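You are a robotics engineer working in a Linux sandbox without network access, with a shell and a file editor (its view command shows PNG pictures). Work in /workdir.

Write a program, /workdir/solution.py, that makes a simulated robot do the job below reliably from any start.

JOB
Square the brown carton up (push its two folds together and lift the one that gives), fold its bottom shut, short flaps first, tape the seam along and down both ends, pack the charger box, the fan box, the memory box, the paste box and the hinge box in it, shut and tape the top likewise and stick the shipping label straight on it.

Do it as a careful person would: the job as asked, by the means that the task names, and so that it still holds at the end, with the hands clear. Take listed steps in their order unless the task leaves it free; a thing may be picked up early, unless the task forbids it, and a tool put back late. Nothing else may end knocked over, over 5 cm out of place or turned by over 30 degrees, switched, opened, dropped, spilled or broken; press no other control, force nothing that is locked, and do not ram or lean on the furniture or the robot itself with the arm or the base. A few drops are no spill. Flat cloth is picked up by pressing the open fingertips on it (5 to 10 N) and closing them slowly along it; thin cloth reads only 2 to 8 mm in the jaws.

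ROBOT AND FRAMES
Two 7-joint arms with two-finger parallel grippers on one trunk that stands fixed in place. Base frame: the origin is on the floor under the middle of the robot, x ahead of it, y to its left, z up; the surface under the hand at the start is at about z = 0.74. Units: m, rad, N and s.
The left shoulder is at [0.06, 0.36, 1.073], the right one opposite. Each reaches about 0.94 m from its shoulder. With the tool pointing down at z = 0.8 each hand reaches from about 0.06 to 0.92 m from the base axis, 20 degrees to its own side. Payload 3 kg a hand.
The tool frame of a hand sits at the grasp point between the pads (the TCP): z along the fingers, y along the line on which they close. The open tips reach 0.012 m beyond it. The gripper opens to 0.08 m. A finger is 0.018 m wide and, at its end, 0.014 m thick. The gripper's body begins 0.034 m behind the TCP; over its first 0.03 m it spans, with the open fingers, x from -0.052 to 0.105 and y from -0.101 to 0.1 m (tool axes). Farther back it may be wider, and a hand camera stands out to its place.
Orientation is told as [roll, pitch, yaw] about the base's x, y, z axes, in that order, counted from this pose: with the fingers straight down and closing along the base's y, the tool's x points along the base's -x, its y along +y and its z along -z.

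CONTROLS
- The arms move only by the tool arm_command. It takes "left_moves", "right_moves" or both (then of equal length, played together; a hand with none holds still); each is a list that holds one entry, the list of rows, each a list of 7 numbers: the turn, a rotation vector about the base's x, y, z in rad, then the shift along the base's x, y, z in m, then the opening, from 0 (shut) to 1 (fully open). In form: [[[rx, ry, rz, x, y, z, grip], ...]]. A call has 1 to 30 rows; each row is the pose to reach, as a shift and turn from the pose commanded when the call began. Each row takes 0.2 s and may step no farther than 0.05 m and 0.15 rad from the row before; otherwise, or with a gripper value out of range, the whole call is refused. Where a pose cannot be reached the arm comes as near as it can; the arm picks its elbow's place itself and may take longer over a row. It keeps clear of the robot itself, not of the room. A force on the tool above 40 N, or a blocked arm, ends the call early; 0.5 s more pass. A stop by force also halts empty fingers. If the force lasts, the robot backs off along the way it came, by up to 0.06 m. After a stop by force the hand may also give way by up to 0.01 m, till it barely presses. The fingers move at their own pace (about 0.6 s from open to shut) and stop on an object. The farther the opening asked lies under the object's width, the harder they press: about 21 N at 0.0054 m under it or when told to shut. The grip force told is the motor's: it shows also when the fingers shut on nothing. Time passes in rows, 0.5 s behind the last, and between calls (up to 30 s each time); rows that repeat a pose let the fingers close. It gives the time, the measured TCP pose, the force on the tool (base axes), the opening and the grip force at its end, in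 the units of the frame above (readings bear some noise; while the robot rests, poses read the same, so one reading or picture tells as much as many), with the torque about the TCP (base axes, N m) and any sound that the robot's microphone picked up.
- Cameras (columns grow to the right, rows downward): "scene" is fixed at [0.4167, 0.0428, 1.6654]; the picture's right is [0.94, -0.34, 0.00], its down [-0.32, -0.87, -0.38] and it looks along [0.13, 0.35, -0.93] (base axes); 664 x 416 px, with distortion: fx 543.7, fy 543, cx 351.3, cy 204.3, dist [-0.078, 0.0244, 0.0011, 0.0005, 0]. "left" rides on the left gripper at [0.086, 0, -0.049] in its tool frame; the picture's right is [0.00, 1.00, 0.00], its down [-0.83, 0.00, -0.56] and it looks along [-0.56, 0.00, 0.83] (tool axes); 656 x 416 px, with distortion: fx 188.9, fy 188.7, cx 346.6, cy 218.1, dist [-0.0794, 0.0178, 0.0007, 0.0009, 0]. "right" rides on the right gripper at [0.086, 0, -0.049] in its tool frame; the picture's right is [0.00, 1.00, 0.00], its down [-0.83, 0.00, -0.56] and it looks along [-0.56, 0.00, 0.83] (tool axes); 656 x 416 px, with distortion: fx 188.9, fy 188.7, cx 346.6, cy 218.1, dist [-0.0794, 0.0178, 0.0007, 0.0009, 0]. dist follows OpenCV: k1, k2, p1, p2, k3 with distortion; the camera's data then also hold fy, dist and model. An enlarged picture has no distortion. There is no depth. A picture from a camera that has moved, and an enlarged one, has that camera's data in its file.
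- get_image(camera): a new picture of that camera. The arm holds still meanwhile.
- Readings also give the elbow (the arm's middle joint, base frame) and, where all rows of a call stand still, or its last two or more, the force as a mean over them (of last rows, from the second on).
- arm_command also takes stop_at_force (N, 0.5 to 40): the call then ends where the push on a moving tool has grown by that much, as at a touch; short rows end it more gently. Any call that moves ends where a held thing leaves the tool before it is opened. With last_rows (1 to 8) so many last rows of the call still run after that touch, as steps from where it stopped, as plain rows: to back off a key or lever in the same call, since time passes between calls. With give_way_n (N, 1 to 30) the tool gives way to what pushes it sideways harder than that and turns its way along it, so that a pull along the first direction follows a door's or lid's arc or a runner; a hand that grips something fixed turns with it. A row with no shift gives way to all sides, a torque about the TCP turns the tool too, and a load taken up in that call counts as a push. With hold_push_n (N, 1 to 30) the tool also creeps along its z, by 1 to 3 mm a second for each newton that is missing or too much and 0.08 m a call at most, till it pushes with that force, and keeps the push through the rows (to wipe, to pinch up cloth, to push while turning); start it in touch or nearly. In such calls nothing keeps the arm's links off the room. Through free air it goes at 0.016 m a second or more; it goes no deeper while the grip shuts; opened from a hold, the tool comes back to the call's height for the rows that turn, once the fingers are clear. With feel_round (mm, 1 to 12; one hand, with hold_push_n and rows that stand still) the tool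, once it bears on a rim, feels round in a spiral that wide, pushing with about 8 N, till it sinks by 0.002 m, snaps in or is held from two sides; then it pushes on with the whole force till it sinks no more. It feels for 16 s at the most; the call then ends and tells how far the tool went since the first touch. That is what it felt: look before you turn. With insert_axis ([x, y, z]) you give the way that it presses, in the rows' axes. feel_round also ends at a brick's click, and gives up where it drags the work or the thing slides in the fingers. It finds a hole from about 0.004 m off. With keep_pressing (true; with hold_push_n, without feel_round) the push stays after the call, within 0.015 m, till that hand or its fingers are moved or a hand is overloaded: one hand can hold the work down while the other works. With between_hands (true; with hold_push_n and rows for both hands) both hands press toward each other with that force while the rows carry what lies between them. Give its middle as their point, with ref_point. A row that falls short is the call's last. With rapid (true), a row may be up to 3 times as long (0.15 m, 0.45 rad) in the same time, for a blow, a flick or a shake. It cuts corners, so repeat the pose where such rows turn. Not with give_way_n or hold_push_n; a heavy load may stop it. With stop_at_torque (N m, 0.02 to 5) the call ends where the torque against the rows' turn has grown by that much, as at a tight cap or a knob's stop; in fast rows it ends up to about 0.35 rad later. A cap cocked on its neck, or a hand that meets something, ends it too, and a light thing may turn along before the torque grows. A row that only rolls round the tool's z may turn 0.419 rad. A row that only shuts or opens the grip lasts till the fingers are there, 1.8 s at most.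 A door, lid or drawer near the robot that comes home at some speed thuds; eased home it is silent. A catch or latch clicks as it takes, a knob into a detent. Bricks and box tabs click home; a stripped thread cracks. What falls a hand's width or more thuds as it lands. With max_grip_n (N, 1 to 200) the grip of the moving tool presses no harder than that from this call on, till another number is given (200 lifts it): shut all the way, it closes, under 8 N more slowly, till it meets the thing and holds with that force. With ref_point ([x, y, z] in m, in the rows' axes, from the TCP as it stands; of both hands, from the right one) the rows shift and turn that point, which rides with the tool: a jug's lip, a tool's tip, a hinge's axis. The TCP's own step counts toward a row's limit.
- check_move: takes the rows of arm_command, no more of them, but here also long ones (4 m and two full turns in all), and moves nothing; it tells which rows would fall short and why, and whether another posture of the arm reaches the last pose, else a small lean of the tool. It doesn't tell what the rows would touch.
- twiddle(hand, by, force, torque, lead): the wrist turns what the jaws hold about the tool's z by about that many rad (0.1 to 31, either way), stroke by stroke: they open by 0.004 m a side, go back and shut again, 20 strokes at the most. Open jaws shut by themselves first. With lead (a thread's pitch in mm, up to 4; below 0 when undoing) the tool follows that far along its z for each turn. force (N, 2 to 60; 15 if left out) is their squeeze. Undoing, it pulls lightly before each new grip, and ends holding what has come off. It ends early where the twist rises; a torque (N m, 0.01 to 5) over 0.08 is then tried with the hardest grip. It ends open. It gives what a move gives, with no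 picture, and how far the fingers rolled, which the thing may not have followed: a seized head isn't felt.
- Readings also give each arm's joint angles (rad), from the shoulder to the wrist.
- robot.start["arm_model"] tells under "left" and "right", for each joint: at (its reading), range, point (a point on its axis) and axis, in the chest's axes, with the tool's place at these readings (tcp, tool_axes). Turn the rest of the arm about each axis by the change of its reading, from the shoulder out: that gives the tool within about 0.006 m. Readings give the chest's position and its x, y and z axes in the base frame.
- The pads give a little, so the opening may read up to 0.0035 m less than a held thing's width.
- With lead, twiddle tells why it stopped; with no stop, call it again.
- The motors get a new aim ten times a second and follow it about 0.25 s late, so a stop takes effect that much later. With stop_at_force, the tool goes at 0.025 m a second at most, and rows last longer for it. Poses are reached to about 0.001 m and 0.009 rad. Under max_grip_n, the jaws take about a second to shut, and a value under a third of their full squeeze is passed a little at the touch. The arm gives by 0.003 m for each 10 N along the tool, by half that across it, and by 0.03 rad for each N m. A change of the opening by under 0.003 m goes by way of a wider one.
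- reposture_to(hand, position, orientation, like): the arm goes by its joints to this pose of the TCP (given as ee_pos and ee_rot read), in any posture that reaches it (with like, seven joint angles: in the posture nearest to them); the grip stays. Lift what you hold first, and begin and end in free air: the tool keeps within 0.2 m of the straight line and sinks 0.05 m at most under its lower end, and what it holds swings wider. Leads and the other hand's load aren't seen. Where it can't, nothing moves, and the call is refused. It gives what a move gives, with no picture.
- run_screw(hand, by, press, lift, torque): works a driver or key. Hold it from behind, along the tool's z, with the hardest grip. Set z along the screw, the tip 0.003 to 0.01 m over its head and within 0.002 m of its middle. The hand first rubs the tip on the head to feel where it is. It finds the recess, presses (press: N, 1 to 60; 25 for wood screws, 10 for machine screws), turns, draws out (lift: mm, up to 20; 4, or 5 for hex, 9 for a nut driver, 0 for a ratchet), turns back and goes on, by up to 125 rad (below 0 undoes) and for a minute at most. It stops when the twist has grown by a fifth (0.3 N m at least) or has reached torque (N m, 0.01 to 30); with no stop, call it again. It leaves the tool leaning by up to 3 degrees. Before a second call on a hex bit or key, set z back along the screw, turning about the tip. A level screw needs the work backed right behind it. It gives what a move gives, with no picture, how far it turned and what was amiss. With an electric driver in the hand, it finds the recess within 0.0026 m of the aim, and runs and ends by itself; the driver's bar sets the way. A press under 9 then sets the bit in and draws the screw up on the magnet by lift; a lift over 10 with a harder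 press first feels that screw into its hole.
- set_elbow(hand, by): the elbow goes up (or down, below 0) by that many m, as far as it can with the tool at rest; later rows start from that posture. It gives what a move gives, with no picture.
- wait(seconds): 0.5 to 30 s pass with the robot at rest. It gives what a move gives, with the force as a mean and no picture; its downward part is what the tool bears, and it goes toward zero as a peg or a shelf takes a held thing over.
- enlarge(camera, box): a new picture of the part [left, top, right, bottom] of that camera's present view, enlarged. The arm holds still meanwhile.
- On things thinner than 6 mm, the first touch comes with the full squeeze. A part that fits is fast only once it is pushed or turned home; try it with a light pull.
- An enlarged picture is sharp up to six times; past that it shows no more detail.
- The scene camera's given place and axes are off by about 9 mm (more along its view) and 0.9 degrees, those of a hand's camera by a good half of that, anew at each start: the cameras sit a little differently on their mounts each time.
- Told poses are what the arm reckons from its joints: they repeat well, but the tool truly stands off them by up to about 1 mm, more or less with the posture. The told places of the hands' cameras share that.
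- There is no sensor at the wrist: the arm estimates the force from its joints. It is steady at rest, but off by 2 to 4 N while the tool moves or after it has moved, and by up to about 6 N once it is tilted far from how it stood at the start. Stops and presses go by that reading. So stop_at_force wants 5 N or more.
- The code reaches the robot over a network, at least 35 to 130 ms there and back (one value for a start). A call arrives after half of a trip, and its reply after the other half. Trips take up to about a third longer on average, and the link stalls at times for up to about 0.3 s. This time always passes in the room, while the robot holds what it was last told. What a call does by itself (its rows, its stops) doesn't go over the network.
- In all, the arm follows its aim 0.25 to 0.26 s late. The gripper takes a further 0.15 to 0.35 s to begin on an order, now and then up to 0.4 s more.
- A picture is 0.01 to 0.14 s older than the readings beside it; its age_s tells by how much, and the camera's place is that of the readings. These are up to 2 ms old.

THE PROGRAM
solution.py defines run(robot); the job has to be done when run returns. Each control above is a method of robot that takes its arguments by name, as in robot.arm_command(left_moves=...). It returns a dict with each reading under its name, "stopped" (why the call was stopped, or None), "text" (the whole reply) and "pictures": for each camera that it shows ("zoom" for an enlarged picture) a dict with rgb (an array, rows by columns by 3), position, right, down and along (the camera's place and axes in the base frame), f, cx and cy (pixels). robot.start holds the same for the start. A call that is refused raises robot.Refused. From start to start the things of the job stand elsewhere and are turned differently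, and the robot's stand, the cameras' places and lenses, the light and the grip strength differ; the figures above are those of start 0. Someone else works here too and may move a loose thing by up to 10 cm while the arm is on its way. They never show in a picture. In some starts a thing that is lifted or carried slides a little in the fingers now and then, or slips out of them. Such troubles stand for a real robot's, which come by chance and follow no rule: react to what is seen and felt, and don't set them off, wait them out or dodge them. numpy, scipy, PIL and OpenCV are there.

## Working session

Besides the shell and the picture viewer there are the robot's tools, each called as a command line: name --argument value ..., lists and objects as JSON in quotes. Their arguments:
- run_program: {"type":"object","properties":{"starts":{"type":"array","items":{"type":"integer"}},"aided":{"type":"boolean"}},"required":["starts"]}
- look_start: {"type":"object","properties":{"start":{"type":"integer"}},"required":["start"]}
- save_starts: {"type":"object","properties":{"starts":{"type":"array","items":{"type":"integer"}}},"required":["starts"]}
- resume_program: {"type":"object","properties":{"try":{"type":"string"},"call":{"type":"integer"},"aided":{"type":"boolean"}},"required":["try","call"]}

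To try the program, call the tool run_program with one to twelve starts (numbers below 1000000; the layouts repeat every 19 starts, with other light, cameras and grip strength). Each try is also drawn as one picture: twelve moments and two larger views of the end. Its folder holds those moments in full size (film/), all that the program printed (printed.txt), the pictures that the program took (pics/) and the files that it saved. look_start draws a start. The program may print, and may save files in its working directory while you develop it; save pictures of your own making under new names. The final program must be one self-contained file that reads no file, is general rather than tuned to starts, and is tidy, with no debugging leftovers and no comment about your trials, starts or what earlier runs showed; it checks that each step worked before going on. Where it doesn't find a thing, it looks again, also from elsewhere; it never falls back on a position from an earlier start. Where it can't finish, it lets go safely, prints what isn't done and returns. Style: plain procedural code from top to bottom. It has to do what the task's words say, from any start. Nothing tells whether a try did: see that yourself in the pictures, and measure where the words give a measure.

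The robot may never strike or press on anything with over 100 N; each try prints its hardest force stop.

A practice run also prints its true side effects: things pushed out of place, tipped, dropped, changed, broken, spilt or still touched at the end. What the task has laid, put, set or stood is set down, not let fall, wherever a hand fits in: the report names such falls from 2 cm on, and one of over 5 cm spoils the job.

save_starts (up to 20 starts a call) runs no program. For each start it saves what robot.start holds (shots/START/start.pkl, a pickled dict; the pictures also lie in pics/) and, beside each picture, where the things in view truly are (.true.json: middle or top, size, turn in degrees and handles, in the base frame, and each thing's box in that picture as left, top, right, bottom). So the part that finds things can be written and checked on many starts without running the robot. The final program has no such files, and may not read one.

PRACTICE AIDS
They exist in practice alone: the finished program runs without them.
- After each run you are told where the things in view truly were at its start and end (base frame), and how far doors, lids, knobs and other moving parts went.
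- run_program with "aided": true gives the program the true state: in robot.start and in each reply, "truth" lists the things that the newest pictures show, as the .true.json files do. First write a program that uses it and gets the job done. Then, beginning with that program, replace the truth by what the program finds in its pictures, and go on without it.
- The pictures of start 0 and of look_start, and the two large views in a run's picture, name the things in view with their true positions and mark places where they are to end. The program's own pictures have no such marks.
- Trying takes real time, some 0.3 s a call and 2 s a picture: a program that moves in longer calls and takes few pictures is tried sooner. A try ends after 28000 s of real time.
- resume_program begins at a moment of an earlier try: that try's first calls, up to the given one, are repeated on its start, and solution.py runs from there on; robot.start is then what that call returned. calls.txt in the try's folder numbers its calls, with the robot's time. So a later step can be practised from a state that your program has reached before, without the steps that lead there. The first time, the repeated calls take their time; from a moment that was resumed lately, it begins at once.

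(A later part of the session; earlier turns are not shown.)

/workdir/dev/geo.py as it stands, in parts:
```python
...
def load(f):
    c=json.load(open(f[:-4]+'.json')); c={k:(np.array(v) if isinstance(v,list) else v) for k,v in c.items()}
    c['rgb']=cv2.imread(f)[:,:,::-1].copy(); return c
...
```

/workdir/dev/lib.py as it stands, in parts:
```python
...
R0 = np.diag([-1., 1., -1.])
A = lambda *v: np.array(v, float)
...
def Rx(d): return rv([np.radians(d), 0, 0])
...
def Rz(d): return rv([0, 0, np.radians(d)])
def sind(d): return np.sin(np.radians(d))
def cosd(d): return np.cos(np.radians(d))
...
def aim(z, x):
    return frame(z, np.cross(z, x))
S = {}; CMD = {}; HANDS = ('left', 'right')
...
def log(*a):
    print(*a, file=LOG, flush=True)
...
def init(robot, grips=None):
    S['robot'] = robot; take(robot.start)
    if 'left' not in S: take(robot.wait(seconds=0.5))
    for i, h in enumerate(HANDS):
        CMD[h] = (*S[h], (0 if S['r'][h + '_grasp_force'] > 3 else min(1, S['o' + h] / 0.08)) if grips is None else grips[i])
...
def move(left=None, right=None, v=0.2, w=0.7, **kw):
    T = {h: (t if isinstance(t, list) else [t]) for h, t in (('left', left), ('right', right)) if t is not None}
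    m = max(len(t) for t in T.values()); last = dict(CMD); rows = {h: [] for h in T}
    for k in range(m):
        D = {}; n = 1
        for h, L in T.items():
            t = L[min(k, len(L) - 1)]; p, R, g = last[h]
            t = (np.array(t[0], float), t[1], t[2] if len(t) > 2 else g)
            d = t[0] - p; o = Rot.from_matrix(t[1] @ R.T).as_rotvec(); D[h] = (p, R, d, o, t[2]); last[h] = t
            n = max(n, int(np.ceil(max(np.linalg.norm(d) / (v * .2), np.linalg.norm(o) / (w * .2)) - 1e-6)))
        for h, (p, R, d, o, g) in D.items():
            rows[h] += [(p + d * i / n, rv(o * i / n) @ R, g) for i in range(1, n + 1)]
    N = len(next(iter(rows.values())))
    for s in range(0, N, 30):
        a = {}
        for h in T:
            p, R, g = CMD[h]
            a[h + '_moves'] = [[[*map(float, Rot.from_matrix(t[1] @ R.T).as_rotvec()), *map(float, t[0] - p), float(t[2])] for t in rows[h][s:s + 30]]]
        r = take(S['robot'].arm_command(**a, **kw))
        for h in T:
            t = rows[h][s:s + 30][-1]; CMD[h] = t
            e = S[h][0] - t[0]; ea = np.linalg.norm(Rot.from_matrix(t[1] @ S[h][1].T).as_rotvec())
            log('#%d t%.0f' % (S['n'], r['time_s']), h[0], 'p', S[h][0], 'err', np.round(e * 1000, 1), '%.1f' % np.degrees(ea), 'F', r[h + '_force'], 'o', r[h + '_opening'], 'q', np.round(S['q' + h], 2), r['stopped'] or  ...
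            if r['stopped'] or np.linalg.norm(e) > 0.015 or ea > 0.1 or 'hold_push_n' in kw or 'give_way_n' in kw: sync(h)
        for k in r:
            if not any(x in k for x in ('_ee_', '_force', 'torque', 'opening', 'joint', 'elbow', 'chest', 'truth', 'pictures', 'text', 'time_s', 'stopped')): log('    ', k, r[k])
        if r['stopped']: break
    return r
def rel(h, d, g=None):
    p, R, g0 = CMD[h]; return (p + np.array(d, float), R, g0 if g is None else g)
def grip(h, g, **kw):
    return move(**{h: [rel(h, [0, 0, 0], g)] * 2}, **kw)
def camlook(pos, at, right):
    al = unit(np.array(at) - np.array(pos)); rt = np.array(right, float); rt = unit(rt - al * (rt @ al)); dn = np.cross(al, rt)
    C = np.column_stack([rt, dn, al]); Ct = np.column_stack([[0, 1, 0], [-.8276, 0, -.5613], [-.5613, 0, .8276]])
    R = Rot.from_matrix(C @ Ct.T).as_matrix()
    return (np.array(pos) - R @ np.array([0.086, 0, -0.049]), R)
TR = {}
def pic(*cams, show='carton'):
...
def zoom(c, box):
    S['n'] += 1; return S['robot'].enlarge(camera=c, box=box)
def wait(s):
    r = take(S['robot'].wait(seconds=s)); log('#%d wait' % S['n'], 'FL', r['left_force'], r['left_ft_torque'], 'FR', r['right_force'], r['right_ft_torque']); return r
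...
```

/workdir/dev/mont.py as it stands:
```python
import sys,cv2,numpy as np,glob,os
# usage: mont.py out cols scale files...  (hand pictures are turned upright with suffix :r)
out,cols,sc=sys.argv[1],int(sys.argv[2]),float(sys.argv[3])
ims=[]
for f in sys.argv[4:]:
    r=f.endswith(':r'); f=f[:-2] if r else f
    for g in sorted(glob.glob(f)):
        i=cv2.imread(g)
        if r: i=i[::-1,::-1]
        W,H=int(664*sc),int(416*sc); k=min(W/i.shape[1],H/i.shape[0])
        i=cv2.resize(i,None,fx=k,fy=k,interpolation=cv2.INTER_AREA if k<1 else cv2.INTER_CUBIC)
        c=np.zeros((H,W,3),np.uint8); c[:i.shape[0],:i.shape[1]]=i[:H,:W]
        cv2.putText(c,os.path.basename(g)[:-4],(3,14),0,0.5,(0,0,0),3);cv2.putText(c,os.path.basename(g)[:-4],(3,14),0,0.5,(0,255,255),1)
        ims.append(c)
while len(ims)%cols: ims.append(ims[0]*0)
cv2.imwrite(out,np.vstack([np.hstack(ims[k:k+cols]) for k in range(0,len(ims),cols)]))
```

```bash
cd /workdir; R=runs/004_start1; cut -c1-170 $R/log.txt | head -52; python3 dev/mont.py v/a.png 3 0.9 "$R/pics/01[4-9]*.png" "$R/pics/02[0-1]*.png" "$R/pics/045*.png"
```

```text
#1 t2 l p [0.5129 0.2795 0.8001] err [-0.1 -0.5  0.1] 0.2 F [-1.0, 2.4, -0.6] o 0.0 q [-0.01  0.32  0.16  2.51 -0.17  0.32  0.3 ] 
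#1 t2 r p [0.5135 0.0299 0.7993] err [ 0.5 -0.1 -0.7] 0.2 F [1.3, -0.5, -1.9] o 0.0 q [ 0.62  0.58  0.08  2.02 -0.09  0.55  0.77] 
#2 wait FL [-0.8, 2.8, -1.0] [-0.29, 0.0, 0.04] FR [1.2, -0.4, -1.7] [0.12, 0.18, -0.07]
#3 t5 l p [0.5132 0.2798 0.7665] err [ 0.2 -0.2  0.5] 0.2 F [-0.1, 1.1, -1.5] o 0.0 q [ 0.02  0.42  0.12  2.49 -0.21  0.24  0.33] 
#3 t5 r p [0.5126 0.03   0.7684] err [-0.4  0.   0.4] 0.2 F [-0.4, 0.9, -0.9] o 0.0 q [ 0.63  0.65  0.08  2.   -0.1   0.49  0.78] 
#4 wait FL [-0.4, 1.2, -2.0] [-0.17, -0.08, 0.11] FR [0.0, 1.0, -1.0] [-0.16, 0.01, 0.13]
#5 t7 l p [0.5129 0.2799 0.7619] err [-0.1 -0.1 -0.1] 0.2 F [-0.1, 1.3, 0.2] o 0.0 q [ 0.03  0.44  0.11  2.48 -0.21  0.23  0.34] 
#5 t7 r p [0.5127 0.0298 0.765 ] err [-0.3 -0.2  1. ] 0.2 F [0.0, -0.6, 0.4] o 0.0 q [ 0.63  0.66  0.08  2.   -0.1   0.49  0.78] 
#6 wait FL [0.2, 1.0, 0.3] [-0.25, -0.03, 0.05] FR [0.0, -0.9, 0.2] [-0.03, 0.08, 0.17]
#7 t9 l p [0.5129 0.28   0.7614] err [-0.1  0.   2.4] 0.2 F [-1.4, 1.8, 5.7] o 0.0 q [ 0.02  0.44  0.11  2.48 -0.21  0.23  0.34] 
#7 t9 r p [0.5128 0.0298 0.7649] err [-0.2 -0.2  3.9] 0.1 F [-1.7, -2.8, 7.5] o 0.0 q [ 0.63  0.66  0.08  2.   -0.1   0.49  0.78] 
#8 wait FL [-1.3, 2.0, 5.8] [-0.28, -0.01, 0.08] FR [-1.7, -2.8, 7.7] [-0.03, 0.13, 0.2]
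#9 t11 l p [0.513  0.28   0.7612] err [0.  0.  5.2] 0.2 F [-3.5, 2.3, 11.5] o 0.0 q [ 0.02  0.44  0.11  2.48 -0.21  0.22  0.34] 
#9 t11 r p [0.5129 0.0299 0.7648] err [-0.1 -0.1  6.8] 0.1 F [-3.7, -4.6, 14.0] o 0.0 q [ 0.63  0.66  0.08  2.   -0.1   0.49  0.78] 
#10 wait FL [-3.2, 2.6, 11.5] [-0.31, 0.0, 0.07] FR [-3.7, -4.9, 13.9] [-0.06, 0.13, 0.17]
  pic#11 bbf=0.0 btf=0.0 bw=178.0 fbf=0.1 ftf=0.1 lbf=0.0 ltf=0.0 lw=2.0
      C inside [0.473, 0.215, 0.818] yaw -90.0 tilt None 
#12 t14 l p [0.4261 0.2702 0.7613] err [3.1 0.2 5.3] 0.6 F [4.3, 3.8, 8.9] o 0.0 q [ 0.14  0.33  0.04  2.74 -0.25  0.06  0.43] 
#12 t14 r p [0.4275 0.0206 0.7647] err [4.5 0.6 6.7] 0.5 F [6.8, -3.9, 11.5] o 0.0 q [ 0.72  0.53  0.07  2.26 -0.11  0.34  0.89] 
#13 t15 l p [0.4221 0.2698 0.8761] err [-0.9 -0.2  0.1] 0.3 F [-0.5, 3.2, -0.5] o 0.0 q [-0.   -0.11  0.26  2.81  0.06  0.44  0.2 ] 
#13 t15 r p [0.423  0.0204 0.8779] err [-0.   0.4 -0.1] 0.1 F [-0.1, -1.1, 0.3] o 0.0 q [ 0.69  0.25  0.12  2.31 -0.05  0.59  0.84] 
  pic#15 bbf=0.0 btf=0.0 bw=178.0 fbf=0.1 ftf=0.1 lbf=0.0 ltf=0.0 lw=2.0
      C inside [0.386, 0.205, 0.818] yaw -89.0 tilt None 
      C [0.425, 0.206, 0.742] yaw -89.0 tilt 0 [0.74, 0.743]
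#16 t18 l p [0.4254 0.333  0.8798] err [-0.6  0.  -0.2] 0.2 F [-0.3, 1.0, -2.1] o 0.04 q [ 0.08 -0.14 -0.    2.83 -0.    0.45 -1.5 ] 
#16 t18 r p [ 0.4263 -0.0724  0.8796] err [ 0.3  0.6 -0.4] 0.2 F [-0.3, -0.2, -1.1] o 0.04 q [ 0.4   0.11  0.26  2.52 -0.06  0.52 -0.87] 
#17 t20 l p [0.4262 0.3327 0.7535] err [ 0.2 -0.3 -0.5] 0.2 F [-1.3, 1.0, -1.7] o 0.04 q [ 0.08  0.35 -0.    2.76 -0.01  0.03 -1.49] 
#17 t20 r p [ 0.4257 -0.0726  0.7532] err [-0.3  0.4 -0.8] 0.2 F [-0.9, -1.1, 0.4] o 0.04 q [ 0.49  0.47  0.13  2.46 -0.27  0.23 -0.7 ] 
#18 wait FL [-1.1, 1.3, -1.8] [-0.22, 0.0, 0.02] FR [-0.6, -1.5, 0.6] [0.03, -0.13, -0.07]
  pic#21 bbf=0.0 btf=0.0 bw=178.0 fbf=0.1 ftf=0.1 lbf=0.0 ltf=0.0 lw=2.0 rbf=0.0 rtf=-0.0 rw=2.0
      C [0.425, 0.206, 0.742] yaw -89.0 tilt 0 [0.74, 0.743]
      C inside [0.386, 0.205, 0.818] yaw -89.0 tilt None 
#22 t23 l p [0.4254 0.3254 0.7535] err [-0.6  0.4 -0.5] 0.2 F [-1.4, 2.6, -1.1] o 0.04 q [ 0.1   0.35 -0.    2.76 -0.01  0.03 -1.47] 
#22 t23 r p [ 0.4256 -0.065   0.7537] err [-0.4 -0.  -0.3] 0.2 F [0.2, -1.4, 0.8] o 0.04 q [ 0.5   0.48  0.13  2.44 -0.27  0.24 -0.69] 
#23 wait FL [-1.2, 2.9, -1.3] [-0.41, -0.08, -0.01] FR [0.0, -1.6, 0.7] [0.06, -0.07, -0.07]
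#24 t25 l p [0.4259 0.3242 0.7539] err [-0.1  0.2 -0.1] 0.1 F [-1.3, 3.2, -0.9] o 0.04 q [ 0.1   0.35 -0.    2.76 -0.01  0.03 -1.47] 
#24 t25 r p [ 0.426  -0.064   0.7537] err [ 0.  -0.  -0.3] 0.2 F [0.2, -2.5, 0.6] o 0.04 q [ 0.5   0.48  0.13  2.44 -0.27  0.24 -0.69] 
#25 wait FL [-1.2, 3.1, -0.6] [-0.25, -0.19, 0.1] FR [0.3, -2.9, 0.5] [-0.06, 0.02, 0.04]
  pic#27 bbf=0.0 bw=178.0 lbf=0.0 ltf=0.0 lw=2.0 rbf=0.0 rtf=-0.0 rw=2.0
      C [0.425, 0.205, 0.742] yaw -89.0 tilt 0 [0.74, 0.743]
      C inside [0.386, 0.204, 0.818] yaw -89.0 tilt None 
#28 t28 r p [ 0.4262 -0.0578  0.7994] err [ 0.2 -2.8 -0.7] 0.5 F [-0.8, -11.0, 0.5] o 0.0401 q [ 0.46  0.35  0.2   2.46 -0.22  0.35 -0.73] 
#29 wait FL [-0.9, 9.8, -0.5] [0.08, -0.13, 0.23] FR [-0.9, -11.1, 0.7] [0.03, 0.0, 0.11]
  pic#31 bbf=0.0 bw=178.0 ftf=0.1 lbf=0.0 ltf=0.0 lw=2.0 rbf=0.0 rtf=-0.0 rw=2.0
      C [0.425, 0.208, 0.755] yaw -89.0 tilt 7 [0.74, 0.771]
#32 t33 r p [ 0.4272 -0.0395  0.847 ] err [  1.2 -50.5 -31.7] 1.5 F [0.1, -1.2, 0.0] o 0.04 q [ 0.45  0.25  0.26  2.43 -0.15  0.5  -0.75] stopped in row 12 (right hand): 
     stops so far 1, the hardest at 42 N
#33 wait FL [-0.6, 1.6, -0.5] [-0.27, -0.17, 0.01] FR [0.8, -0.9, 0.2] [0.04, 0.14, -0.07]
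  pic#35 bw=178.0 fbf=0.1 ftf=0.1 lbf=0.1 ltf=0.1 lw=2.0 rbf=0.0 rw=2.0
      C [0.426, 0.215, 0.742] yaw -89.0 tilt 0 [0.74, 0.743]
      C inside [0.386, 0.214, 0.818] yaw -89.0 tilt None 
#36 t38 l p [0.4261 0.3591 0.7537] err [ 0.1 10.1 -0.3] 0.9 F [-0.8, -0.8, -0.3] o 0.04 q [ 0.04  0.35 -0.04  2.77 -0.04  0.03 -1.52] 
```

View /workdir/v/a.png

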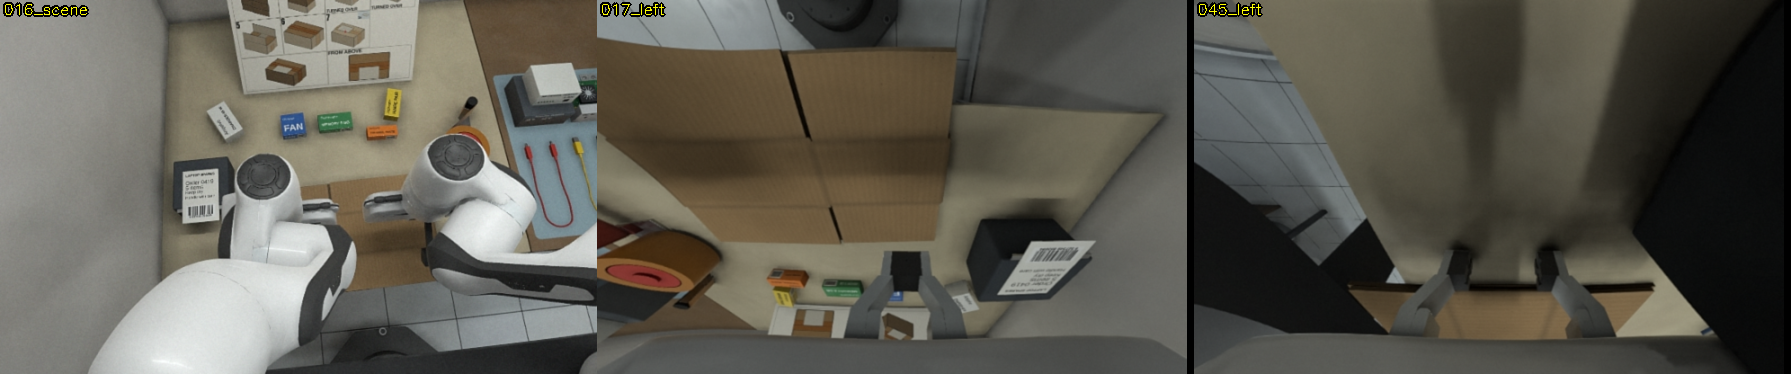

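```bash
cd /workdir; cat dev/lib.py > solution.py; cat >> solution.py <<'EOF'
def run(robot):
    init(robot)
    pic('scene','left')
    for (ll, lr, zl, zr) in ((0,0,0.7415,0.7415),(10,-10,0.7425,0.7415),(10,10,0.743,0.749)):
        log('=== ', ll, lr, zl, zr)
        RL = Rz(1) @ Rx(-ll) @ aim(-Z, Y); RR = Rz(1) @ Rx(lr) @ aim(-Z, -Y)
        e = A(-0.009, 0, 0.0122)
        c = A(*TR['C']['centre']); x = c[0]; yl = c[1]+0.11; yr = yl-0.37
        L = lambda y, z: (A(x-0.002,y,z) - RL @ e, RL, 0.2)
        Rr = lambda y, z: (A(x+0.004,y,z) - RR @ e, RR, 0.2)
        move(left=L(yl+0.006,0.86), right=Rr(yr-0.006,0.86))
        move(left=L(yl+0.006,zl), right=Rr(yr-0.006,zr), v=0.1)
        for sq in (0.0015,0.0035):
            move(left=L(yl-sq,zl), right=Rr(yr+sq,zr), v=0.02); pic('left','right')
        def arc(a): return Rr(yr+0.15-0.15*cosd(a)+sq, zr+0.15*(sind(a)-sind(2)))
        for a in (3,5,8,12):
            move(right=arc(a), v=0.02); pic('left','right')
        zoom('left',[286,260,406,340]); zoom('right',[286,260,406,340])
        if TR['C back wall']['now'] < 172: break
        move(right=arc(2), v=0.02)
        move(left=L(yl+0.006,zl), right=Rr(yr-0.006,zr), v=0.1); pic('left')
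    else: return
    move(right=[arc(a) for a in range(14,61,2)]); wait(.5); pic('scene','right')
    move(right=rel('right',[0,-0.08,0]), v=0.05); pic('scene','right'); wait(5); pic('scene')
EOF
```

```text
(no output)
```

resume_program --try "004_start1" --call 13 --aided true

```text
start 1: the program ran to its end; ended at 70 s after 83 calls; force stops 2, the hardest at 40 N; side effects: none; picture: runs/005_start1/film.png
truly, at the start (base frame, m): charger box middle [0.722, 0.395, 0.755], turned 28.0 degrees; brown carton inside top [0.473, 0.215, 0.818], turned -90.0 degrees; fan box middle [0.698, 0.235, 0.751], turned -88.0 degrees; memory box middle [0.698, 0.135, 0.749], turned -89.0 degrees; paste box middle [0.659, 0.029, 0.752], turned -92.0 degrees; hinge box middle [0.731, -0.008, 0.752], turned -15.0 degrees; shipping label middle [0.523, 0.44, 0.815], turned -90.0 degrees; brown carton back top flap middle [0.597, 0.065, 0.751], turned to 0.0 degrees (shut 90.0, open 0.0); brown carton back wall middle [0.513, 0.065, 0.751], turned to 178.0 degrees (shut 90.0, open 0.0); red tape gun middle [0.552, -0.161, 0.769], turned 10.0 degrees; carton leaflet middle [0.897, 0.14, 0.873], turned -90.0 degrees; brown carton front top flap middle [0.597, 0.215, 0.742], turned to 0.0 degrees (shut 90.0, open 0.0); label feeder middle [0.549, 0.44, 0.777], turned -90.0 degrees; brown carton back bottom flap middle [0.429, 0.065, 0.751], turned to 0.0 degrees (shut 90.0, open 0.0); brown carton left top flap middle [0.593, 0.25, 0.748], turned to 0.0 degrees (shut 90.0, open 0.0); brown carton left wall middle [0.513, 0.25, 0.748], turned to 2.0 degrees (shut 90.0, open 0.0)
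truly, at the end (base frame, m): brown carton middle [0.424, 0.201, 0.742], turned -89.0 degrees; charger box middle [0.722, 0.395, 0.755], turned 28.0 degrees; brown carton inside top [0.384, 0.2, 0.818], turned -89.0 degrees; fan box middle [0.698, 0.235, 0.751], turned -88.0 degrees; memory box middle [0.698, 0.135, 0.749], turned -89.0 degrees; paste box middle [0.659, 0.029, 0.752], turned -92.0 degrees; hinge box middle [0.731, -0.008, 0.752], turned -15.0 degrees; shipping label middle [0.523, 0.44, 0.815], turned -90.0 degrees; brown carton left wall middle [0.423, 0.24, 0.768], turned to 17.7 degrees (shut 90.0, open 0.0); brown carton left bottom flap middle [0.343, 0.238, 0.768], turned to 0.0 degrees (shut 90.0, open 0.0); brown carton left top flap middle [0.503, 0.241, 0.768], turned to 0.0 degrees (shut 90.0, open 0.0); brown carton right wall middle [0.427, 0.018, 0.765], turned to 17.7 degrees (shut 90.0, open 0.0); brown carton front bottom flap middle [0.34, 0.199, 0.742], turned to 0.1 degrees (shut 90.0, open 0.0); brown carton front top flap middle [0.508, 0.202, 0.742], turned to 0.1 degrees (shut 90.0, open 0.0); brown carton back wall middle [0.426, 0.058, 0.791], turned to 162.3 degrees (shut 90.0, open 0.0); brown carton right bottom flap middle [0.347, 0.017, 0.765], turned to 0.0 degrees (shut 90.0, open 0.0)
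truly, parts that move: brown carton back top flap turns from 90 (shut) to 0 (open) degrees: 0 at the start, 0 to 0 on the way, 0 at the end; brown carton back wall turns from 90 (shut) to 0 (open) degrees: 178 at the start, 118.1 to 178 on the way, 162.3 at the end; brown carton front top flap turns from 90 (shut) to 0 (open) degrees: 0 at the start, 0 to 0.1 on the way, 0.1 at the end; brown carton back bottom flap turns from 90 (shut) to 0 (open) degrees: 0 at the start, 0 to 0 on the way, 0 at the end; brown carton left top flap turns from 90 (shut) to 0 (open) degrees: 0 at the start, 0 to 0 on the way, 0 at the end; brown carton left wall turns from 90 (shut) to 0 (open) degrees: 2 at the start, 2 to 61.9 on the way, 17.7 at the end; brown carton left bottom flap turns from 90 (shut) to 0 (open) degrees: 0 at the start, 0 to 0 on the way, 0 at the end; brown carton front bottom flap turns from 90 (shut) to 0 (open) degrees: 0 at the start, 0 to 0.1 on the way, 0.1 at the end
```

```bash
cd /workdir; R=$(ls -d runs/* | tail -1); echo $R; sed 's/ q \[[^]]*\]//' $R/log.txt | grep -v inside | cut -c1-140
```

```text
runs/005_start1
  pic#2 bbf=0.0 btf=0.0 bw=178.0 fbf=0.1 ftf=0.1 lbf=0.0 ltf=0.0 lw=2.0
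      C [0.425, 0.206, 0.742] yaw -89.0 tilt 0 [0.74, 0.743]
===  0 0 0.7415 0.7415
#3 t18 l p [0.4231 0.3313 0.8721] err [ 0.3  0.3 -0.1] 0.4 F [-0.1, 0.8, -2.3] o 0.0159 
#3 t18 r p [ 0.4298 -0.0694  0.872 ] err [ 0.6 -0.4 -0.2] 0.4 F [-0.1, -0.6, -0.9] o 0.0159 
#4 t20 l p [0.4241 0.331  0.7529] err [ 1.3  0.  -0.8] 0.3 F [-0.2, 1.6, -1.7] o 0.0159 
#4 t20 r p [ 0.4296 -0.0693  0.7536] err [ 0.4 -0.3 -0.1] 0.2 F [-0.4, -0.8, -0.7] o 0.0159 
#5 t21 l p [0.4236 0.325  0.753 ] err [ 0.8  1.5 -0.7] 0.3 F [-0.6, 5.9, -2.0] o 0.0159 
#5 t21 r p [ 0.4301 -0.0628  0.7539] err [ 0.9 -1.3  0.2] 0.3 F [0.0, -4.9, 0.6] o 0.0159 
  pic#7 bbf=0.0 btf=0.0 bw=178.0 fbf=0.1 ftf=0.1 lbf=0.0 ltf=0.0 lw=2.0 rbf=0.0 rtf=-0.0 rw=2.0
      C [0.425, 0.206, 0.742] yaw -89.0 tilt 0 [0.74, 0.744]
#8 t22 l p [0.4231 0.3247 0.7531] err [ 0.3  3.2 -0.6] 0.3 F [-0.2, 11.9, -1.6] o 0.0159 
#8 t22 r p [ 0.4302 -0.0629  0.7539] err [ 1.  -3.4  0.2] 0.2 F [0.2, -10.8, 1.1] o 0.0159 
  pic#10 btf=0.0 bw=178.0 fbf=0.1 lbf=0.0 ltf=0.0 lw=2.0 rbf=0.0 rtf=-0.0 rw=2.0
      C [0.425, 0.206, 0.742] yaw -89.0 tilt 0 [0.74, 0.744]
#11 t23 r p [ 0.4298 -0.063   0.7554] err [ 0.6 -3.7 -0.9] 0.2 F [-0.5, -12.3, -0.9] o 0.0159 
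  pic#13 btf=0.0 bw=178.0 fbf=0.1 lbf=0.0 ltf=0.0 lw=2.0 rbf=0.0 rtf=-0.0 rw=2.0
      C [0.425, 0.206, 0.742] yaw -89.0 tilt 0 [0.74, 0.744]
#14 t25 r p [ 0.4294 -0.0625  0.7601] err [ 0.2 -3.6 -1.4] 0.3 F [-0.1, -11.6, -0.9] o 0.0159 
  pic#16 btf=0.0 bw=178.0 fbf=0.1 lbf=0.0 ltf=0.0 lw=2.0 rbf=0.0 rtf=-0.0 rw=2.0
      C [0.425, 0.206, 0.744] yaw -89.0 tilt 1 [0.74, 0.747]
#17 t26 r p [ 0.4295 -0.0619  0.7684] err [ 0.3 -3.9 -0.9] 0.3 F [-0.1, -12.9, -1.7] o 0.0159 
  pic#19 btf=0.0 bw=178.0 fbf=0.1 lbf=0.0 ltf=0.0 lw=2.0 rbf=0.0 rtf=-0.0 rw=2.0
      C [0.425, 0.206, 0.746] yaw -89.0 tilt 2 [0.74, 0.752]
#20 t27 r p [ 0.4293 -0.0609  0.7787] err [ 0.1 -4.7 -1. ] 0.4 F [0.2, -13.8, -1.5] o 0.0159 
  pic#22 btf=0.0 bw=178.0 fbf=0.1 lbf=0.0 ltf=0.0 lw=2.0 rbf=0.0 rtf=-0.0 rw=2.0
      C [0.425, 0.206, 0.749] yaw -89.0 tilt 4 [0.74, 0.758]
#25 t30 r p [ 0.4296 -0.0629  0.7538] err [ 0.4 -3.5  0.1] 0.2 F [0.3, -10.8, 0.4] o 0.0159 
#26 t30 l p [0.424  0.3304 0.7531] err [ 1.2 -0.6 -0.6] 0.3 F [-1.6, 0.8, -1.4] o 0.0159 
#26 t30 r p [ 0.4289 -0.0691  0.7539] err [-0.3 -0.1  0.2] 0.3 F [0.7, -0.3, -0.7] o 0.0159 
  pic#27 btf=0.0 bw=178.0 ftf=0.1 lbf=0.0 ltf=0.0 lw=2.0 rbf=0.0 rtf=-0.0 rw=2.0
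      C [0.425, 0.206, 0.742] yaw -89.0 tilt 0 [0.74, 0.743]
===  10 -10 0.7425 0.7415
#28 t32 l p [0.4232 0.3327 0.8697] err [ 0.4 -0.3 -0.8] 0.1 F [0.4, 1.7, -1.6] o 0.0159 
#28 t32 r p [ 0.4297 -0.067   0.8733] err [ 0.6 -0.3 -0.3] 0.3 F [1.4, -0.1, -1.1] o 0.0159 
#29 t34 l p [0.4233 0.3334 0.7539] err [0.5 0.4 0.9] 0.3 F [-3.7, 1.1, 7.1] o 0.0155 
#29 t34 r p [ 0.4293 -0.0662  0.7554] err [0.2 0.5 0.3] 0.2 F [1.4, -0.7, 0.5] o 0.0159 
#30 t34 l p [0.4242 0.3278 0.7537] err [1.4 2.3 0.7] 0.2 F [-0.2, 7.4, 2.9] o 0.0159 
#30 t34 r p [ 0.4297 -0.0613  0.7551] err [ 0.6 -2.1  0. ] 0.2 F [1.2, -5.5, 1.8] o 0.0159 
  pic#32 bbf=0.0 btf=0.0 bw=178.0 lbf=0.0 ltf=0.0 lw=2.0 rbf=0.0 rtf=-0.0 rw=2.0
      C [0.425, 0.207, 0.742] yaw -89.0 tilt 0 [0.74, 0.744]
#33 t36 l p [0.4244 0.3273 0.7537] err [1.6 3.8 0.7] 0.3 F [0.1, 12.4, 2.1] o 0.0159 
#33 t36 r p [ 0.4293 -0.0615  0.7551] err [ 0.2 -4.3  0. ] 0.2 F [1.8, -11.3, 3.6] o 0.0159 
  pic#35 bbf=0.0 btf=0.0 bw=178.0 lbf=0.0 ltf=0.0 lw=2.0 rbf=0.0 rtf=-0.0 rw=2.0
      C [0.425, 0.206, 0.742] yaw -89.0 tilt 0 [0.74, 0.744]
#36 t36 r p [ 0.4294 -0.0619  0.7559] err [ 0.3 -4.9 -1.8] 0.3 F [1.1, -12.2, -0.3] o 0.0159 
  pic#38 bbf=0.0 btf=0.0 bw=178.0 lbf=0.0 ltf=0.0 lw=2.0 rbf=0.0 rtf=-0.0 rw=2.0
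      C [0.424, 0.206, 0.742] yaw -89.0 tilt 0 [0.74, 0.744]
#39 t38 r p [ 0.4296 -0.061   0.7607] err [ 0.5 -4.3 -2.2] 0.3 F [0.2, -11.7, 0.4] o 0.0159 
  pic#41 bbf=0.0 btf=0.0 bw=178.0 lbf=0.0 ltf=0.0 lw=2.0 rbf=0.0 rtf=-0.0 rw=2.0
      C [0.425, 0.206, 0.743] yaw -89.0 tilt 1 [0.74, 0.747]
#42 t39 r p [ 0.4291 -0.0607  0.7692] err [-0.  -4.9 -1.5] 0.4 F [0.1, -11.8, 1.0] o 0.0159 
  pic#44 bbf=0.0 btf=0.0 bw=178.0 lbf=0.0 ltf=0.0 lw=2.0 rbf=0.0 rtf=-0.0 rw=2.0
      C [0.425, 0.207, 0.746] yaw -89.0 tilt 2 [0.74, 0.752]
#45 t40 r p [ 0.4302 -0.0592  0.7797] err [ 1.1 -5.2 -1.3] 0.4 F [0.2, -13.7, -0.3] o 0.0159 
  pic#47 bbf=0.0 btf=0.0 bw=178.0 lbf=0.0 ltf=0.0 lw=2.0 rbf=0.0 rtf=-0.0 rw=2.0
      C [0.425, 0.207, 0.749] yaw -89.0 tilt 4 [0.74, 0.758]
#50 t43 r p [ 0.4295 -0.0614  0.7549] err [ 0.4 -4.2 -0.2] 0.3 F [-0.3, -11.7, 2.1] o 0.0159 
#51 t44 l p [0.4236 0.3295 0.754 ] err [ 0.8 -3.5  1. ] 0.1 F [-1.1, 3.2, 1.0] o 0.0159 stopped in row 1 (left hand): the force on the tool 
#51 t44 r p [ 0.429  -0.0642  0.755 ] err [-0.1  2.5 -0.1] 0.2 F [0.2, -1.3, -0.8] o 0.0159 stopped in row 1 (left hand): the force on the t
     stops so far 1, the hardest at 40 N
  pic#52 bbf=0.0 btf=0.0 bw=178.0 lbf=0.0 ltf=0.0 lw=2.0 rbf=0.0 rtf=-0.0 rw=2.0
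      C [0.424, 0.206, 0.742] yaw -89.0 tilt 0 [0.74, 0.743]
===  10 10 0.743 0.749
#53 t46 l p [0.4223 0.3328 0.8701] err [ 0.5 -0.2 -0.4] 0.2 F [0.1, 1.0, -0.8] o 0.0159 
#53 t46 r p [ 0.4281 -0.0709  0.87  ] err [-0.1  0.1 -0.5] 0.2 F [0.2, -0.4, -2.7] o 0.0159 
     stops so far 1, the hardest at 40 N
#54 t48 l p [0.4208 0.3327 0.754 ] err [-1.  -0.3  0.5] 0.1 F [0.4, 2.0, -1.8] o 0.0159 stopped in row 6 (left hand): the force on the tool 
#54 t48 r p [ 0.4276 -0.0705  0.7596] err [-0.6  0.5  0.1] 0.3 F [-0.5, -0.5, 0.0] o 0.0159 stopped in row 6 (left hand): the force on the t
     stops so far 2, the hardest at 40 N
#55 t49 l p [0.4216 0.3265 0.754 ] err [-0.2  1.   0.5] 0.2 F [-0.7, 4.7, -1.6] o 0.0159 
#55 t49 r p [ 0.4282 -0.0648  0.7596] err [ 0.  -1.3  0.1] 0.4 F [0.2, -4.4, -1.7] o 0.0159 
     stops so far 2, the hardest at 40 N
  pic#57 bbf=0.0 bw=178.0 fbf=0.1 lbf=0.0 ltf=0.0 lw=2.0 rbf=0.0 rtf=-0.0 rw=2.0
      C [0.424, 0.205, 0.742] yaw -89.0 tilt 0 [0.74, 0.744]
#58 t50 l p [0.4216 0.3262 0.7542] err [-0.2  2.7  0.7] 0.4 F [-0.7, 11.3, -0.6] o 0.0161 
#58 t50 r p [ 0.4285 -0.0647  0.7593] err [ 0.3 -3.2 -0.2] 0.5 F [0.3, -10.9, 0.9] o 0.0159 
     stops so far 2, the hardest at 40 N
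  pic#60 bbf=0.0 bw=178.0 fbf=0.1 lbf=0.0 ltf=0.0 lw=2.0 rbf=0.0 rtf=-0.0 rw=2.0
      C [0.424, 0.205, 0.742] yaw -89.0 tilt 0 [0.74, 0.744]
#61 t51 r p [ 0.4282 -0.0646  0.7615] err [ 0.  -3.3 -0.6] 0.6 F [0.5, -11.5, -0.6] o 0.0159 
     stops so far 2, the hardest at 40 N
  pic#63 bbf=0.0 bw=177.3 fbf=0.1 lbf=0.0 ltf=0.0 lw=2.7 rbf=0.0 rtf=-0.0 rw=2.7
      C [0.424, 0.205, 0.742] yaw -89.0 tilt 0 [0.74, 0.744]
#64 t52 r p [ 0.4284 -0.0642  0.7665] err [ 0.2 -3.3 -0.8] 0.7 F [0.4, -10.1, -0.5] o 0.0159 
     stops so far 2, the hardest at 40 N
  pic#66 bbf=0.0 bw=175.4 fbf=0.1 lbf=0.0 ltf=0.0 lw=4.6 rbf=0.0 rtf=-0.0 rw=4.6
      C [0.424, 0.205, 0.742] yaw -89.0 tilt 0 [0.74, 0.744]
#67 t53 r p [ 0.4282 -0.0638  0.7744] err [ 0.  -3.8 -0.7] 0.6 F [1.6, -9.7, -1.4] o 0.0159 
     stops so far 2, the hardest at 40 N
  pic#69 bbf=0.0 bw=172.4 fbf=0.1 lbf=0.0 ltf=0.0 lw=7.6 rbf=0.0 rtf=-0.0 rw=7.6
      C [0.424, 0.205, 0.742] yaw -89.0 tilt 0 [0.74, 0.744]
#70 t54 r p [ 0.4287 -0.0615  0.7853] err [ 0.5 -3.3 -0.1] 0.6 F [0.8, -11.0, -1.1] o 0.0159 
     stops so far 2, the hardest at 40 N
  pic#72 bbf=0.0 bw=168.1 fbf=0.1 lbf=0.0 ltf=0.0 lw=11.9 rbf=0.0 rtf=-0.0 rw=11.9
      C [0.424, 0.205, 0.742] yaw -89.0 tilt 0 [0.74, 0.744]
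#75 t60 r p [0.4292 0.0114 0.8856] err [ 1.  -2.1  1.5] 0.3 F [0.0, -8.8, 3.0] o 0.0159 
     stops so far 2, the hardest at 40 N
#76 wait FL [-1.1, 10.0, -2.5] [-0.39, -0.02, 0.02] FR [-0.6, -8.8, 3.0] [0.1, -0.09, -0.18]
  pic#78 bbf=0.0 btf=0.0 bw=118.1 lbf=0.0 ltf=0.0 lw=61.9 rbf=0.0 rtf=-0.0 rw=61.9
      C [0.425, 0.203, 0.742] yaw -89.0 tilt 0 [0.74, 0.745]
#79 t64 r p [ 0.4275 -0.0663  0.8837] err [-0.7  0.2 -0.4] 0.3 F [0.1, -0.6, -1.9] o 0.0159 
     stops so far 2, the hardest at 40 N
  pic#81 bw=162.3 fbf=0.1 ftf=0.1 lbf=0.0 ltf=0.0 lw=17.7 rbf=0.0 rtf=-0.0 rw=17.7
      C [0.424, 0.201, 0.742] yaw -89.0 tilt 0 [0.74, 0.743]
#82 wait FL [-0.9, 1.2, -0.8] [-0.07, 0.0, 0.0] FR [0.3, -0.4, -1.9] [0.01, 0.13, -0.16]
  pic#83 bw=162.3 fbf=0.1 ftf=0.1 lbf=0.0 ltf=0.0 lw=17.7 rbf=0.0 rw=17.7
      C [0.424, 0.201, 0.742] yaw -89.0 tilt 0 [0.74, 0.743]
```

```bash
cd /workdir
sed -i "s/'time_s', 'stopped'))/'time_s', 'stopped', 'stops so'))/" dev/lib.py
cat > dev/kin.py <<'EOF'
import numpy as np, pickle
from scipy.spatial.transform import Rotation as Rot
_M = pickle.load(open('/workdir/shots/1/start.pkl','rb'))['arm_model']
def _rot(a,t):
    K=np.array([[0,-a[2],a[1]],[a[2],0,-a[0]],[-a[1],a[0],0]]); return np.eye(3)+np.sin(t)*K+(1-np.cos(t))*K@K
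MM={h:{k:np.array(v,float) for k,v in m.items()} for h,m in _M.items()}
for m in MM.values(): m['axis']/=np.linalg.norm(m['axis'],axis=1)[:,None]
CH=np.array([0,0,1.073])
def fk(h,q):
    m=MM[h]; R=np.eye(3); t=CH.copy(); P=[];AX=[]
    for i in range(7):
        P.append(R@m['point'][i]+t); AX.append(R@m['axis'][i])
        r=_rot(m['axis'][i],q[i]-m['at'][i]); t=t+R@(m['point'][i]-r@m['point'][i]); R=R@r
    return R@m['tcp']+t, R@m['tool_axes'].T, np.array(P), np.array(AX)
def ik(h,p,R,q,it=60,bias=0.05):
    m=MM[h]; lo,hi=m['range'].T; q=np.array(q,float)
    for k in range(it):
        t,Q,P,AX=fk(h,q); e=np.r_[p-t,0.3*Rot.from_matrix(R@Q.T).as_rotvec()]
        J=np.vstack([np.cross(AX,t-P).T,0.3*AX.T]); Ji=J.T@np.linalg.inv(J@J.T+1e-4*np.eye(6))
        g=np.exp(-(q-lo)/0.3)-np.exp(-(hi-q)/0.3)
        dq=Ji@e+(np.eye(7)-Ji@J)@g*(bias*4 if k<it-8 else 0); dq*=min(1,0.3/max(1e-9,abs(dq).max())); q=np.clip(q+dq,lo,hi)
    return q,np.linalg.norm(e),min((q-lo).min(),(hi-q).min())
def allik(h,p,R,n=25,seed=0):
    rng=np.random.default_rng(seed); lo,hi=MM[h]['range'].T; out=[]
    for i in range(n):
        q0=rng.uniform(lo,hi); q0[:4]=MM[h]['at'][:4]+rng.normal(0,.4,4)
        q,e,mg=ik(h,np.array(p,float),R,q0)
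        if e<1e-3 and not any(abs(q-o[0]).max()<0.6 for o in out): out.append((q,mg,fk(h,q)[2][3]))
    return sorted(out,key=lambda o:-o[1])
EOF
cat dev/lib.py > solution.py; cat >> solution.py <<'EOF'
def run(robot):
    init(robot)
    G = Rz(10); g0 = A(0.552,-0.161,0.769); gp = A(-0.042,-0.017,0.002)
    p = g0 + G @ gp; R = G @ R0
    move(right=(p+0.1*Z, R, 0.55), left=camlook([0.5,0.22,0.95],[0.55,-0.16,0.85],[1,0,0]))
    move(right=(p, R), v=0.08); wait(.5); pic('right')
    grip('right', 0); log(S['r']['right_grasp_force']); pic('right', show='gun')
    move(right=rel('right',[0,0,0.12]), v=0.06); wait(1); pic('right','left', show='gun')
    wait(3); pic('left', show='gun')
    def gun(roller, lean):
        # handle elevation lean, travel +y, tool z +x
        xg = -A(0,cosd(lean),sind(lean)); zg = -X; Gm = np.column_stack([xg, np.cross(zg,xg), zg])
        return (A(*roller) + Gm @ (gp - A(0.1415,-0.0505,0)), Gm @ R0)
    move(left=([0.5,0.38,1.0],R0), right=([0.5,-0.1,1.1],R))
    move(right=gun([0.513,0.0,0.9],70)); wait(.5); pic('scene','right', show='gun')
    move(left=([0.513,0.30,0.85],aim(-Z,Y),0.5))
    move(left=([0.513,0.30,0.759],aim(-Z,Y),0.5), v=0.04)
    pic('left', show='gun')
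EOF
```

```text
(no output)
```

```bash
cd /workdir; sed -i 's/move(left=(\[0.513,0.30,0.85\],aim(-Z,Y),0.5))/move(left=([0.513,0.25,0.85],aim(-Z,Y),0.5))/; s/move(left=(\[0.513,0.30,0.759\]/move(left=([0.513,0.25,0.76]/' solution.py; tail -4 solution.py
```

```text
    move(right=gun([0.513,0.0,0.9],70)); wait(.5); pic('scene','right', show='gun')
    move(left=([0.513,0.25,0.85],aim(-Z,Y),0.5))
    move(left=([0.513,0.25,0.76],aim(-Z,Y),0.5), v=0.04)
    pic('left', show='gun')
```

run_program --starts '[1]' --aided true

```text
start 1: the program ran to its end; ended at 33 s after 20 calls; force stops 0; side effects: px carton left is still touched; px gun is still touched; picture: runs/006_start1/film.png
truly, at the start (base frame, m): charger box middle [0.722, 0.395, 0.755], turned 28.0 degrees; brown carton inside top [0.473, 0.215, 0.818], turned -90.0 degrees; fan box middle [0.698, 0.235, 0.751], turned -88.0 degrees; memory box middle [0.698, 0.135, 0.749], turned -89.0 degrees; paste box middle [0.659, 0.029, 0.752], turned -92.0 degrees; hinge box middle [0.731, -0.008, 0.752], turned -15.0 degrees; shipping label middle [0.523, 0.44, 0.815], turned -90.0 degrees; brown carton back top flap middle [0.597, 0.065, 0.751], turned to 0.0 degrees (shut 90.0, open 0.0); brown carton back wall middle [0.513, 0.065, 0.751], turned to 178.0 degrees (shut 90.0, open 0.0); red tape gun middle [0.552, -0.161, 0.769], turned 10.0 degrees; carton leaflet middle [0.897, 0.14, 0.873], turned -90.0 degrees; brown carton front top flap middle [0.597, 0.215, 0.742], turned to 0.0 degrees (shut 90.0, open 0.0); label feeder middle [0.549, 0.44, 0.777], turned -90.0 degrees; brown carton back bottom flap middle [0.429, 0.065, 0.751], turned to 0.0 degrees (shut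 90.0, open 0.0); brown carton left top flap middle [0.593, 0.25, 0.748], turned to 0.0 degrees (shut 90.0, open 0.0); brown carton left wall middle [0.513, 0.25, 0.748], turned to 2.0 degrees (shut 90.0, open 0.0)
truly, at the end (base frame, m): brown carton middle [0.513, 0.215, 0.742], turned -90.0 degrees; charger box middle [0.722, 0.395, 0.755], turned 28.0 degrees; fan box middle [0.698, 0.235, 0.751], turned -88.0 degrees; memory box middle [0.698, 0.135, 0.749], turned -89.0 degrees; paste box middle [0.659, 0.029, 0.752], turned -92.0 degrees; hinge box middle [0.731, -0.008, 0.752], turned -15.0 degrees; brown carton left wall middle [0.513, 0.25, 0.748], turned to 2.0 degrees (shut 90.0, open 0.0); red tape gun middle [0.513, 0.001, 1.051], turned -88.0 degrees; brown carton left bottom flap middle [0.433, 0.25, 0.748], turned to 0.0 degrees (shut 90.0, open 0.0); brown carton left top flap middle [0.593, 0.25, 0.748], turned to 0.0 degrees (shut 90.0, open 0.0); brown carton front bottom flap middle [0.429, 0.215, 0.742], turned to 0.1 degrees (shut 90.0, open 0.0); brown carton front top flap middle [0.597, 0.215, 0.742], turned to 0.1 degrees (shut 90.0, open 0.0); brown carton back wall middle [0.513, 0.065, 0.751], turned to 178.0 degrees (shut 90.0, open 0.0); label feeder middle [0.549, 0.44, 0.777], turned -90.0 degrees; brown carton back bottom flap middle [0.429, 0.065, 0.751], turned to 0.0 degrees (shut 90.0, open 0.0); brown carton back top flap middle [0.597, 0.065, 0.751], turned to 0.0 degrees (shut 90.0, open 0.0)
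truly, parts that move: brown carton back top flap turns from 90 (shut) to 0 (open) degrees: 0 at the start, 0 to 0 on the way, 0 at the end; brown carton back wall turns from 90 (shut) to 0 (open) degrees: 178 at the start, 178 to 178 on the way, 178 at the end; brown carton front top flap turns from 90 (shut) to 0 (open) degrees: 0 at the start, 0 to 0.1 on the way, 0.1 at the end; brown carton back bottom flap turns from 90 (shut) to 0 (open) degrees: 0 at the start, 0 to 0 on the way, 0 at the end; brown carton left top flap turns from 90 (shut) to 0 (open) degrees: 0 at the start, 0 to 0 on the way, 0 at the end; brown carton left wall turns from 90 (shut) to 0 (open) degrees: 2 at the start, 2 to 2 on the way, 2 at the end; brown carton front bottom flap turns from 90 (shut) to 0 (open) degrees: 0 at the start, 0 to 0.1 on the way, 0.1 at the end; brown carton right wall turns from 90 (shut) to 0 (open) degrees: 2 at the start, 2 to 2 on the way, 2 at the end
```

```bash
cd /workdir; cat > dev/last.sh <<'EOF'
#!/bin/bash
# show log of newest run and montage of its own pictures: last.sh [cols] [scale]
cd /workdir; R=$(ls -d runs/* | tail -1); echo $R
if [ -z "$Q" ]; then sed 's/ q \[[^]]*\]//' $R/log.txt; else cat $R/log.txt; fi | grep -v inside | cut -c1-${W:-190}
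python3 dev/mont.py v/a.png ${1:-3} ${2:-0.8} $(ls $R/pics/*.png | grep -v /000_ | tail -${N:-18}); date
EOF
chmod +x dev/last.sh; Q=1 dev/last.sh
```

```text
runs/006_start1
#1 t3 l p [0.5108 0.1233 0.9698] err [-0.4 -0.4 -0. ] 0.2 F [0.1, 3.2, -1.1] o 0.08 q [ 0.8  -0.03 -0.42  2.48  1.18  0.64 -2.05] 
#1 t3 r p [ 0.513  -0.1846  0.8712] err [-0.6  0.4  0.2] 0.3 F [1.1, -0.2, -0.2] o 0.044 q [ 0.33  0.17  0.04  2.45 -0.01  0.51  0.2 ] 
#2 t5 r p [ 0.5139 -0.1846  0.7707] err [ 0.3  0.4 -0.3] 0.1 F [-0.3, 0.5, -1.3] o 0.044 q [ 0.34  0.45  0.03  2.41 -0.04  0.28  0.22] 
#3 wait FL [-0.5, 1.5, -2.0] [-0.12, -0.18, 0.11] FR [0.2, 0.5, -1.4] [-0.15, 0.03, 0.11]
  pic#4 bbf=0.0 bw=178.0 rbf=-0.0 rtf=-0.0 rw=2.0
#5 t8 r p [ 0.5139 -0.1849  0.7707] err [ 0.3  0.1 -0.3] 0.1 F [1.7, -0.1, -1.7] o 0.022 q [ 0.34  0.44  0.03  2.41 -0.04  0.28  0.22] 
     left_mean force [-0.45, 1.48, -1.8]
     right_mean force [0.41, 0.5, -1.29]
23.9
  pic#6 bbf=0.0 bw=178.0 rbf=-0.0 rtf=-0.0 rw=2.0
      red tape gun [0.552, -0.161, 0.769] yaw 10.0 tilt 0 [0.74, 0.798]
#7 t10 r p [ 0.513  -0.1851  0.8906] err [-0.6 -0.1 -0.4] 0.4 F [0.8, -0.4, -4.9] o 0.022 q [ 0.32  0.13  0.05  2.44 -0.01  0.58  0.2 ] 
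#8 wait FL [-0.7, 1.7, -1.6] [-0.17, -0.2, 0.1] FR [0.9, -0.3, -5.1] [-0.25, 0.31, -0.11]
  pic#10 bbf=0.0 btf=0.0 bw=178.0 lw=2.0 rw=2.0
      red tape gun [0.551, -0.161, 0.888] yaw 10.0 tilt 0 [0.858, 0.918]
#11 wait FL [-0.4, 1.7, -1.5] [-0.17, -0.18, 0.09] FR [0.6, -0.2, -5.1] [-0.26, 0.27, -0.08]
  pic#12 bbf=0.0 btf=0.0 bw=178.0 lw=2.0 rw=2.0
      red tape gun [0.551, -0.161, 0.888] yaw 10.0 tilt 0 [0.858, 0.919]
#13 t19 l p [0.4997 0.3804 1.0001] err [-0.3  0.4  0.1] 0.2 F [-0.4, 0.7, -1.1] o 0.08 q [ 0.13 -0.23 -0.17  2.52 -0.05  0.85 -0.  ] 
#13 t19 r p [ 0.4994 -0.1     1.1004] err [-0.6 -0.   0.4] 0.2 F [0.7, -1.5, -4.7] o 0.022 q [ 0.39 -0.13  0.14  2.14  0.02  1.13  0.34] 
#14 t25 r p [0.5111 0.0307 1.0831] err [ 0.1 -0.6 -0.8] 0.5 F [-3.6, -4.4, -8.5] o 0.0219 q [-0.97 -1.54  1.61  1.94  2.88 -0.23  1.48] 
#15 wait FL [-0.4, 1.7, 0.0] [-0.16, -0.1, 0.1] FR [-4.3, -3.5, -9.0] [0.27, -0.3, 0.36]
  pic#17 bbf=0.0 bw=178.0 fbf=0.0 ftf=0.0 lbf=0.0 ltf=0.0 lw=2.0 rw=2.0
      red tape gun [0.513, 0.001, 1.051] yaw -88.0 tilt 91 [0.885, 1.217]
#18 t30 l p [0.5131 0.2497 0.8503] err [ 0.1 -0.3  0.3] 0.3 F [-0.1, 0.9, -1.1] o 0.04 q [ 0.24  0.18  0.    2.52 -0.01  0.44 -1.32] 
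#19 t33 l p [0.5128 0.2496 0.7628] err [-0.2 -0.4  2.8] 0.2 F [-4.6, 2.0, 7.6] o 0.0401 q [ 0.23  0.44  0.01  2.47 -0.02  0.23 -1.31] 
  pic#20 bw=178.0 fbf=0.1 ftf=0.1 lbf=0.0 ltf=0.0 lw=2.0
      C [0.513, 0.215, 0.742] yaw -90.0 tilt 0 [0.74, 0.743]
      red tape gun [0.513, 0.001, 1.051] yaw -88.0 tilt 91 [0.885, 1.217]
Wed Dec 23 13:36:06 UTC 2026
```

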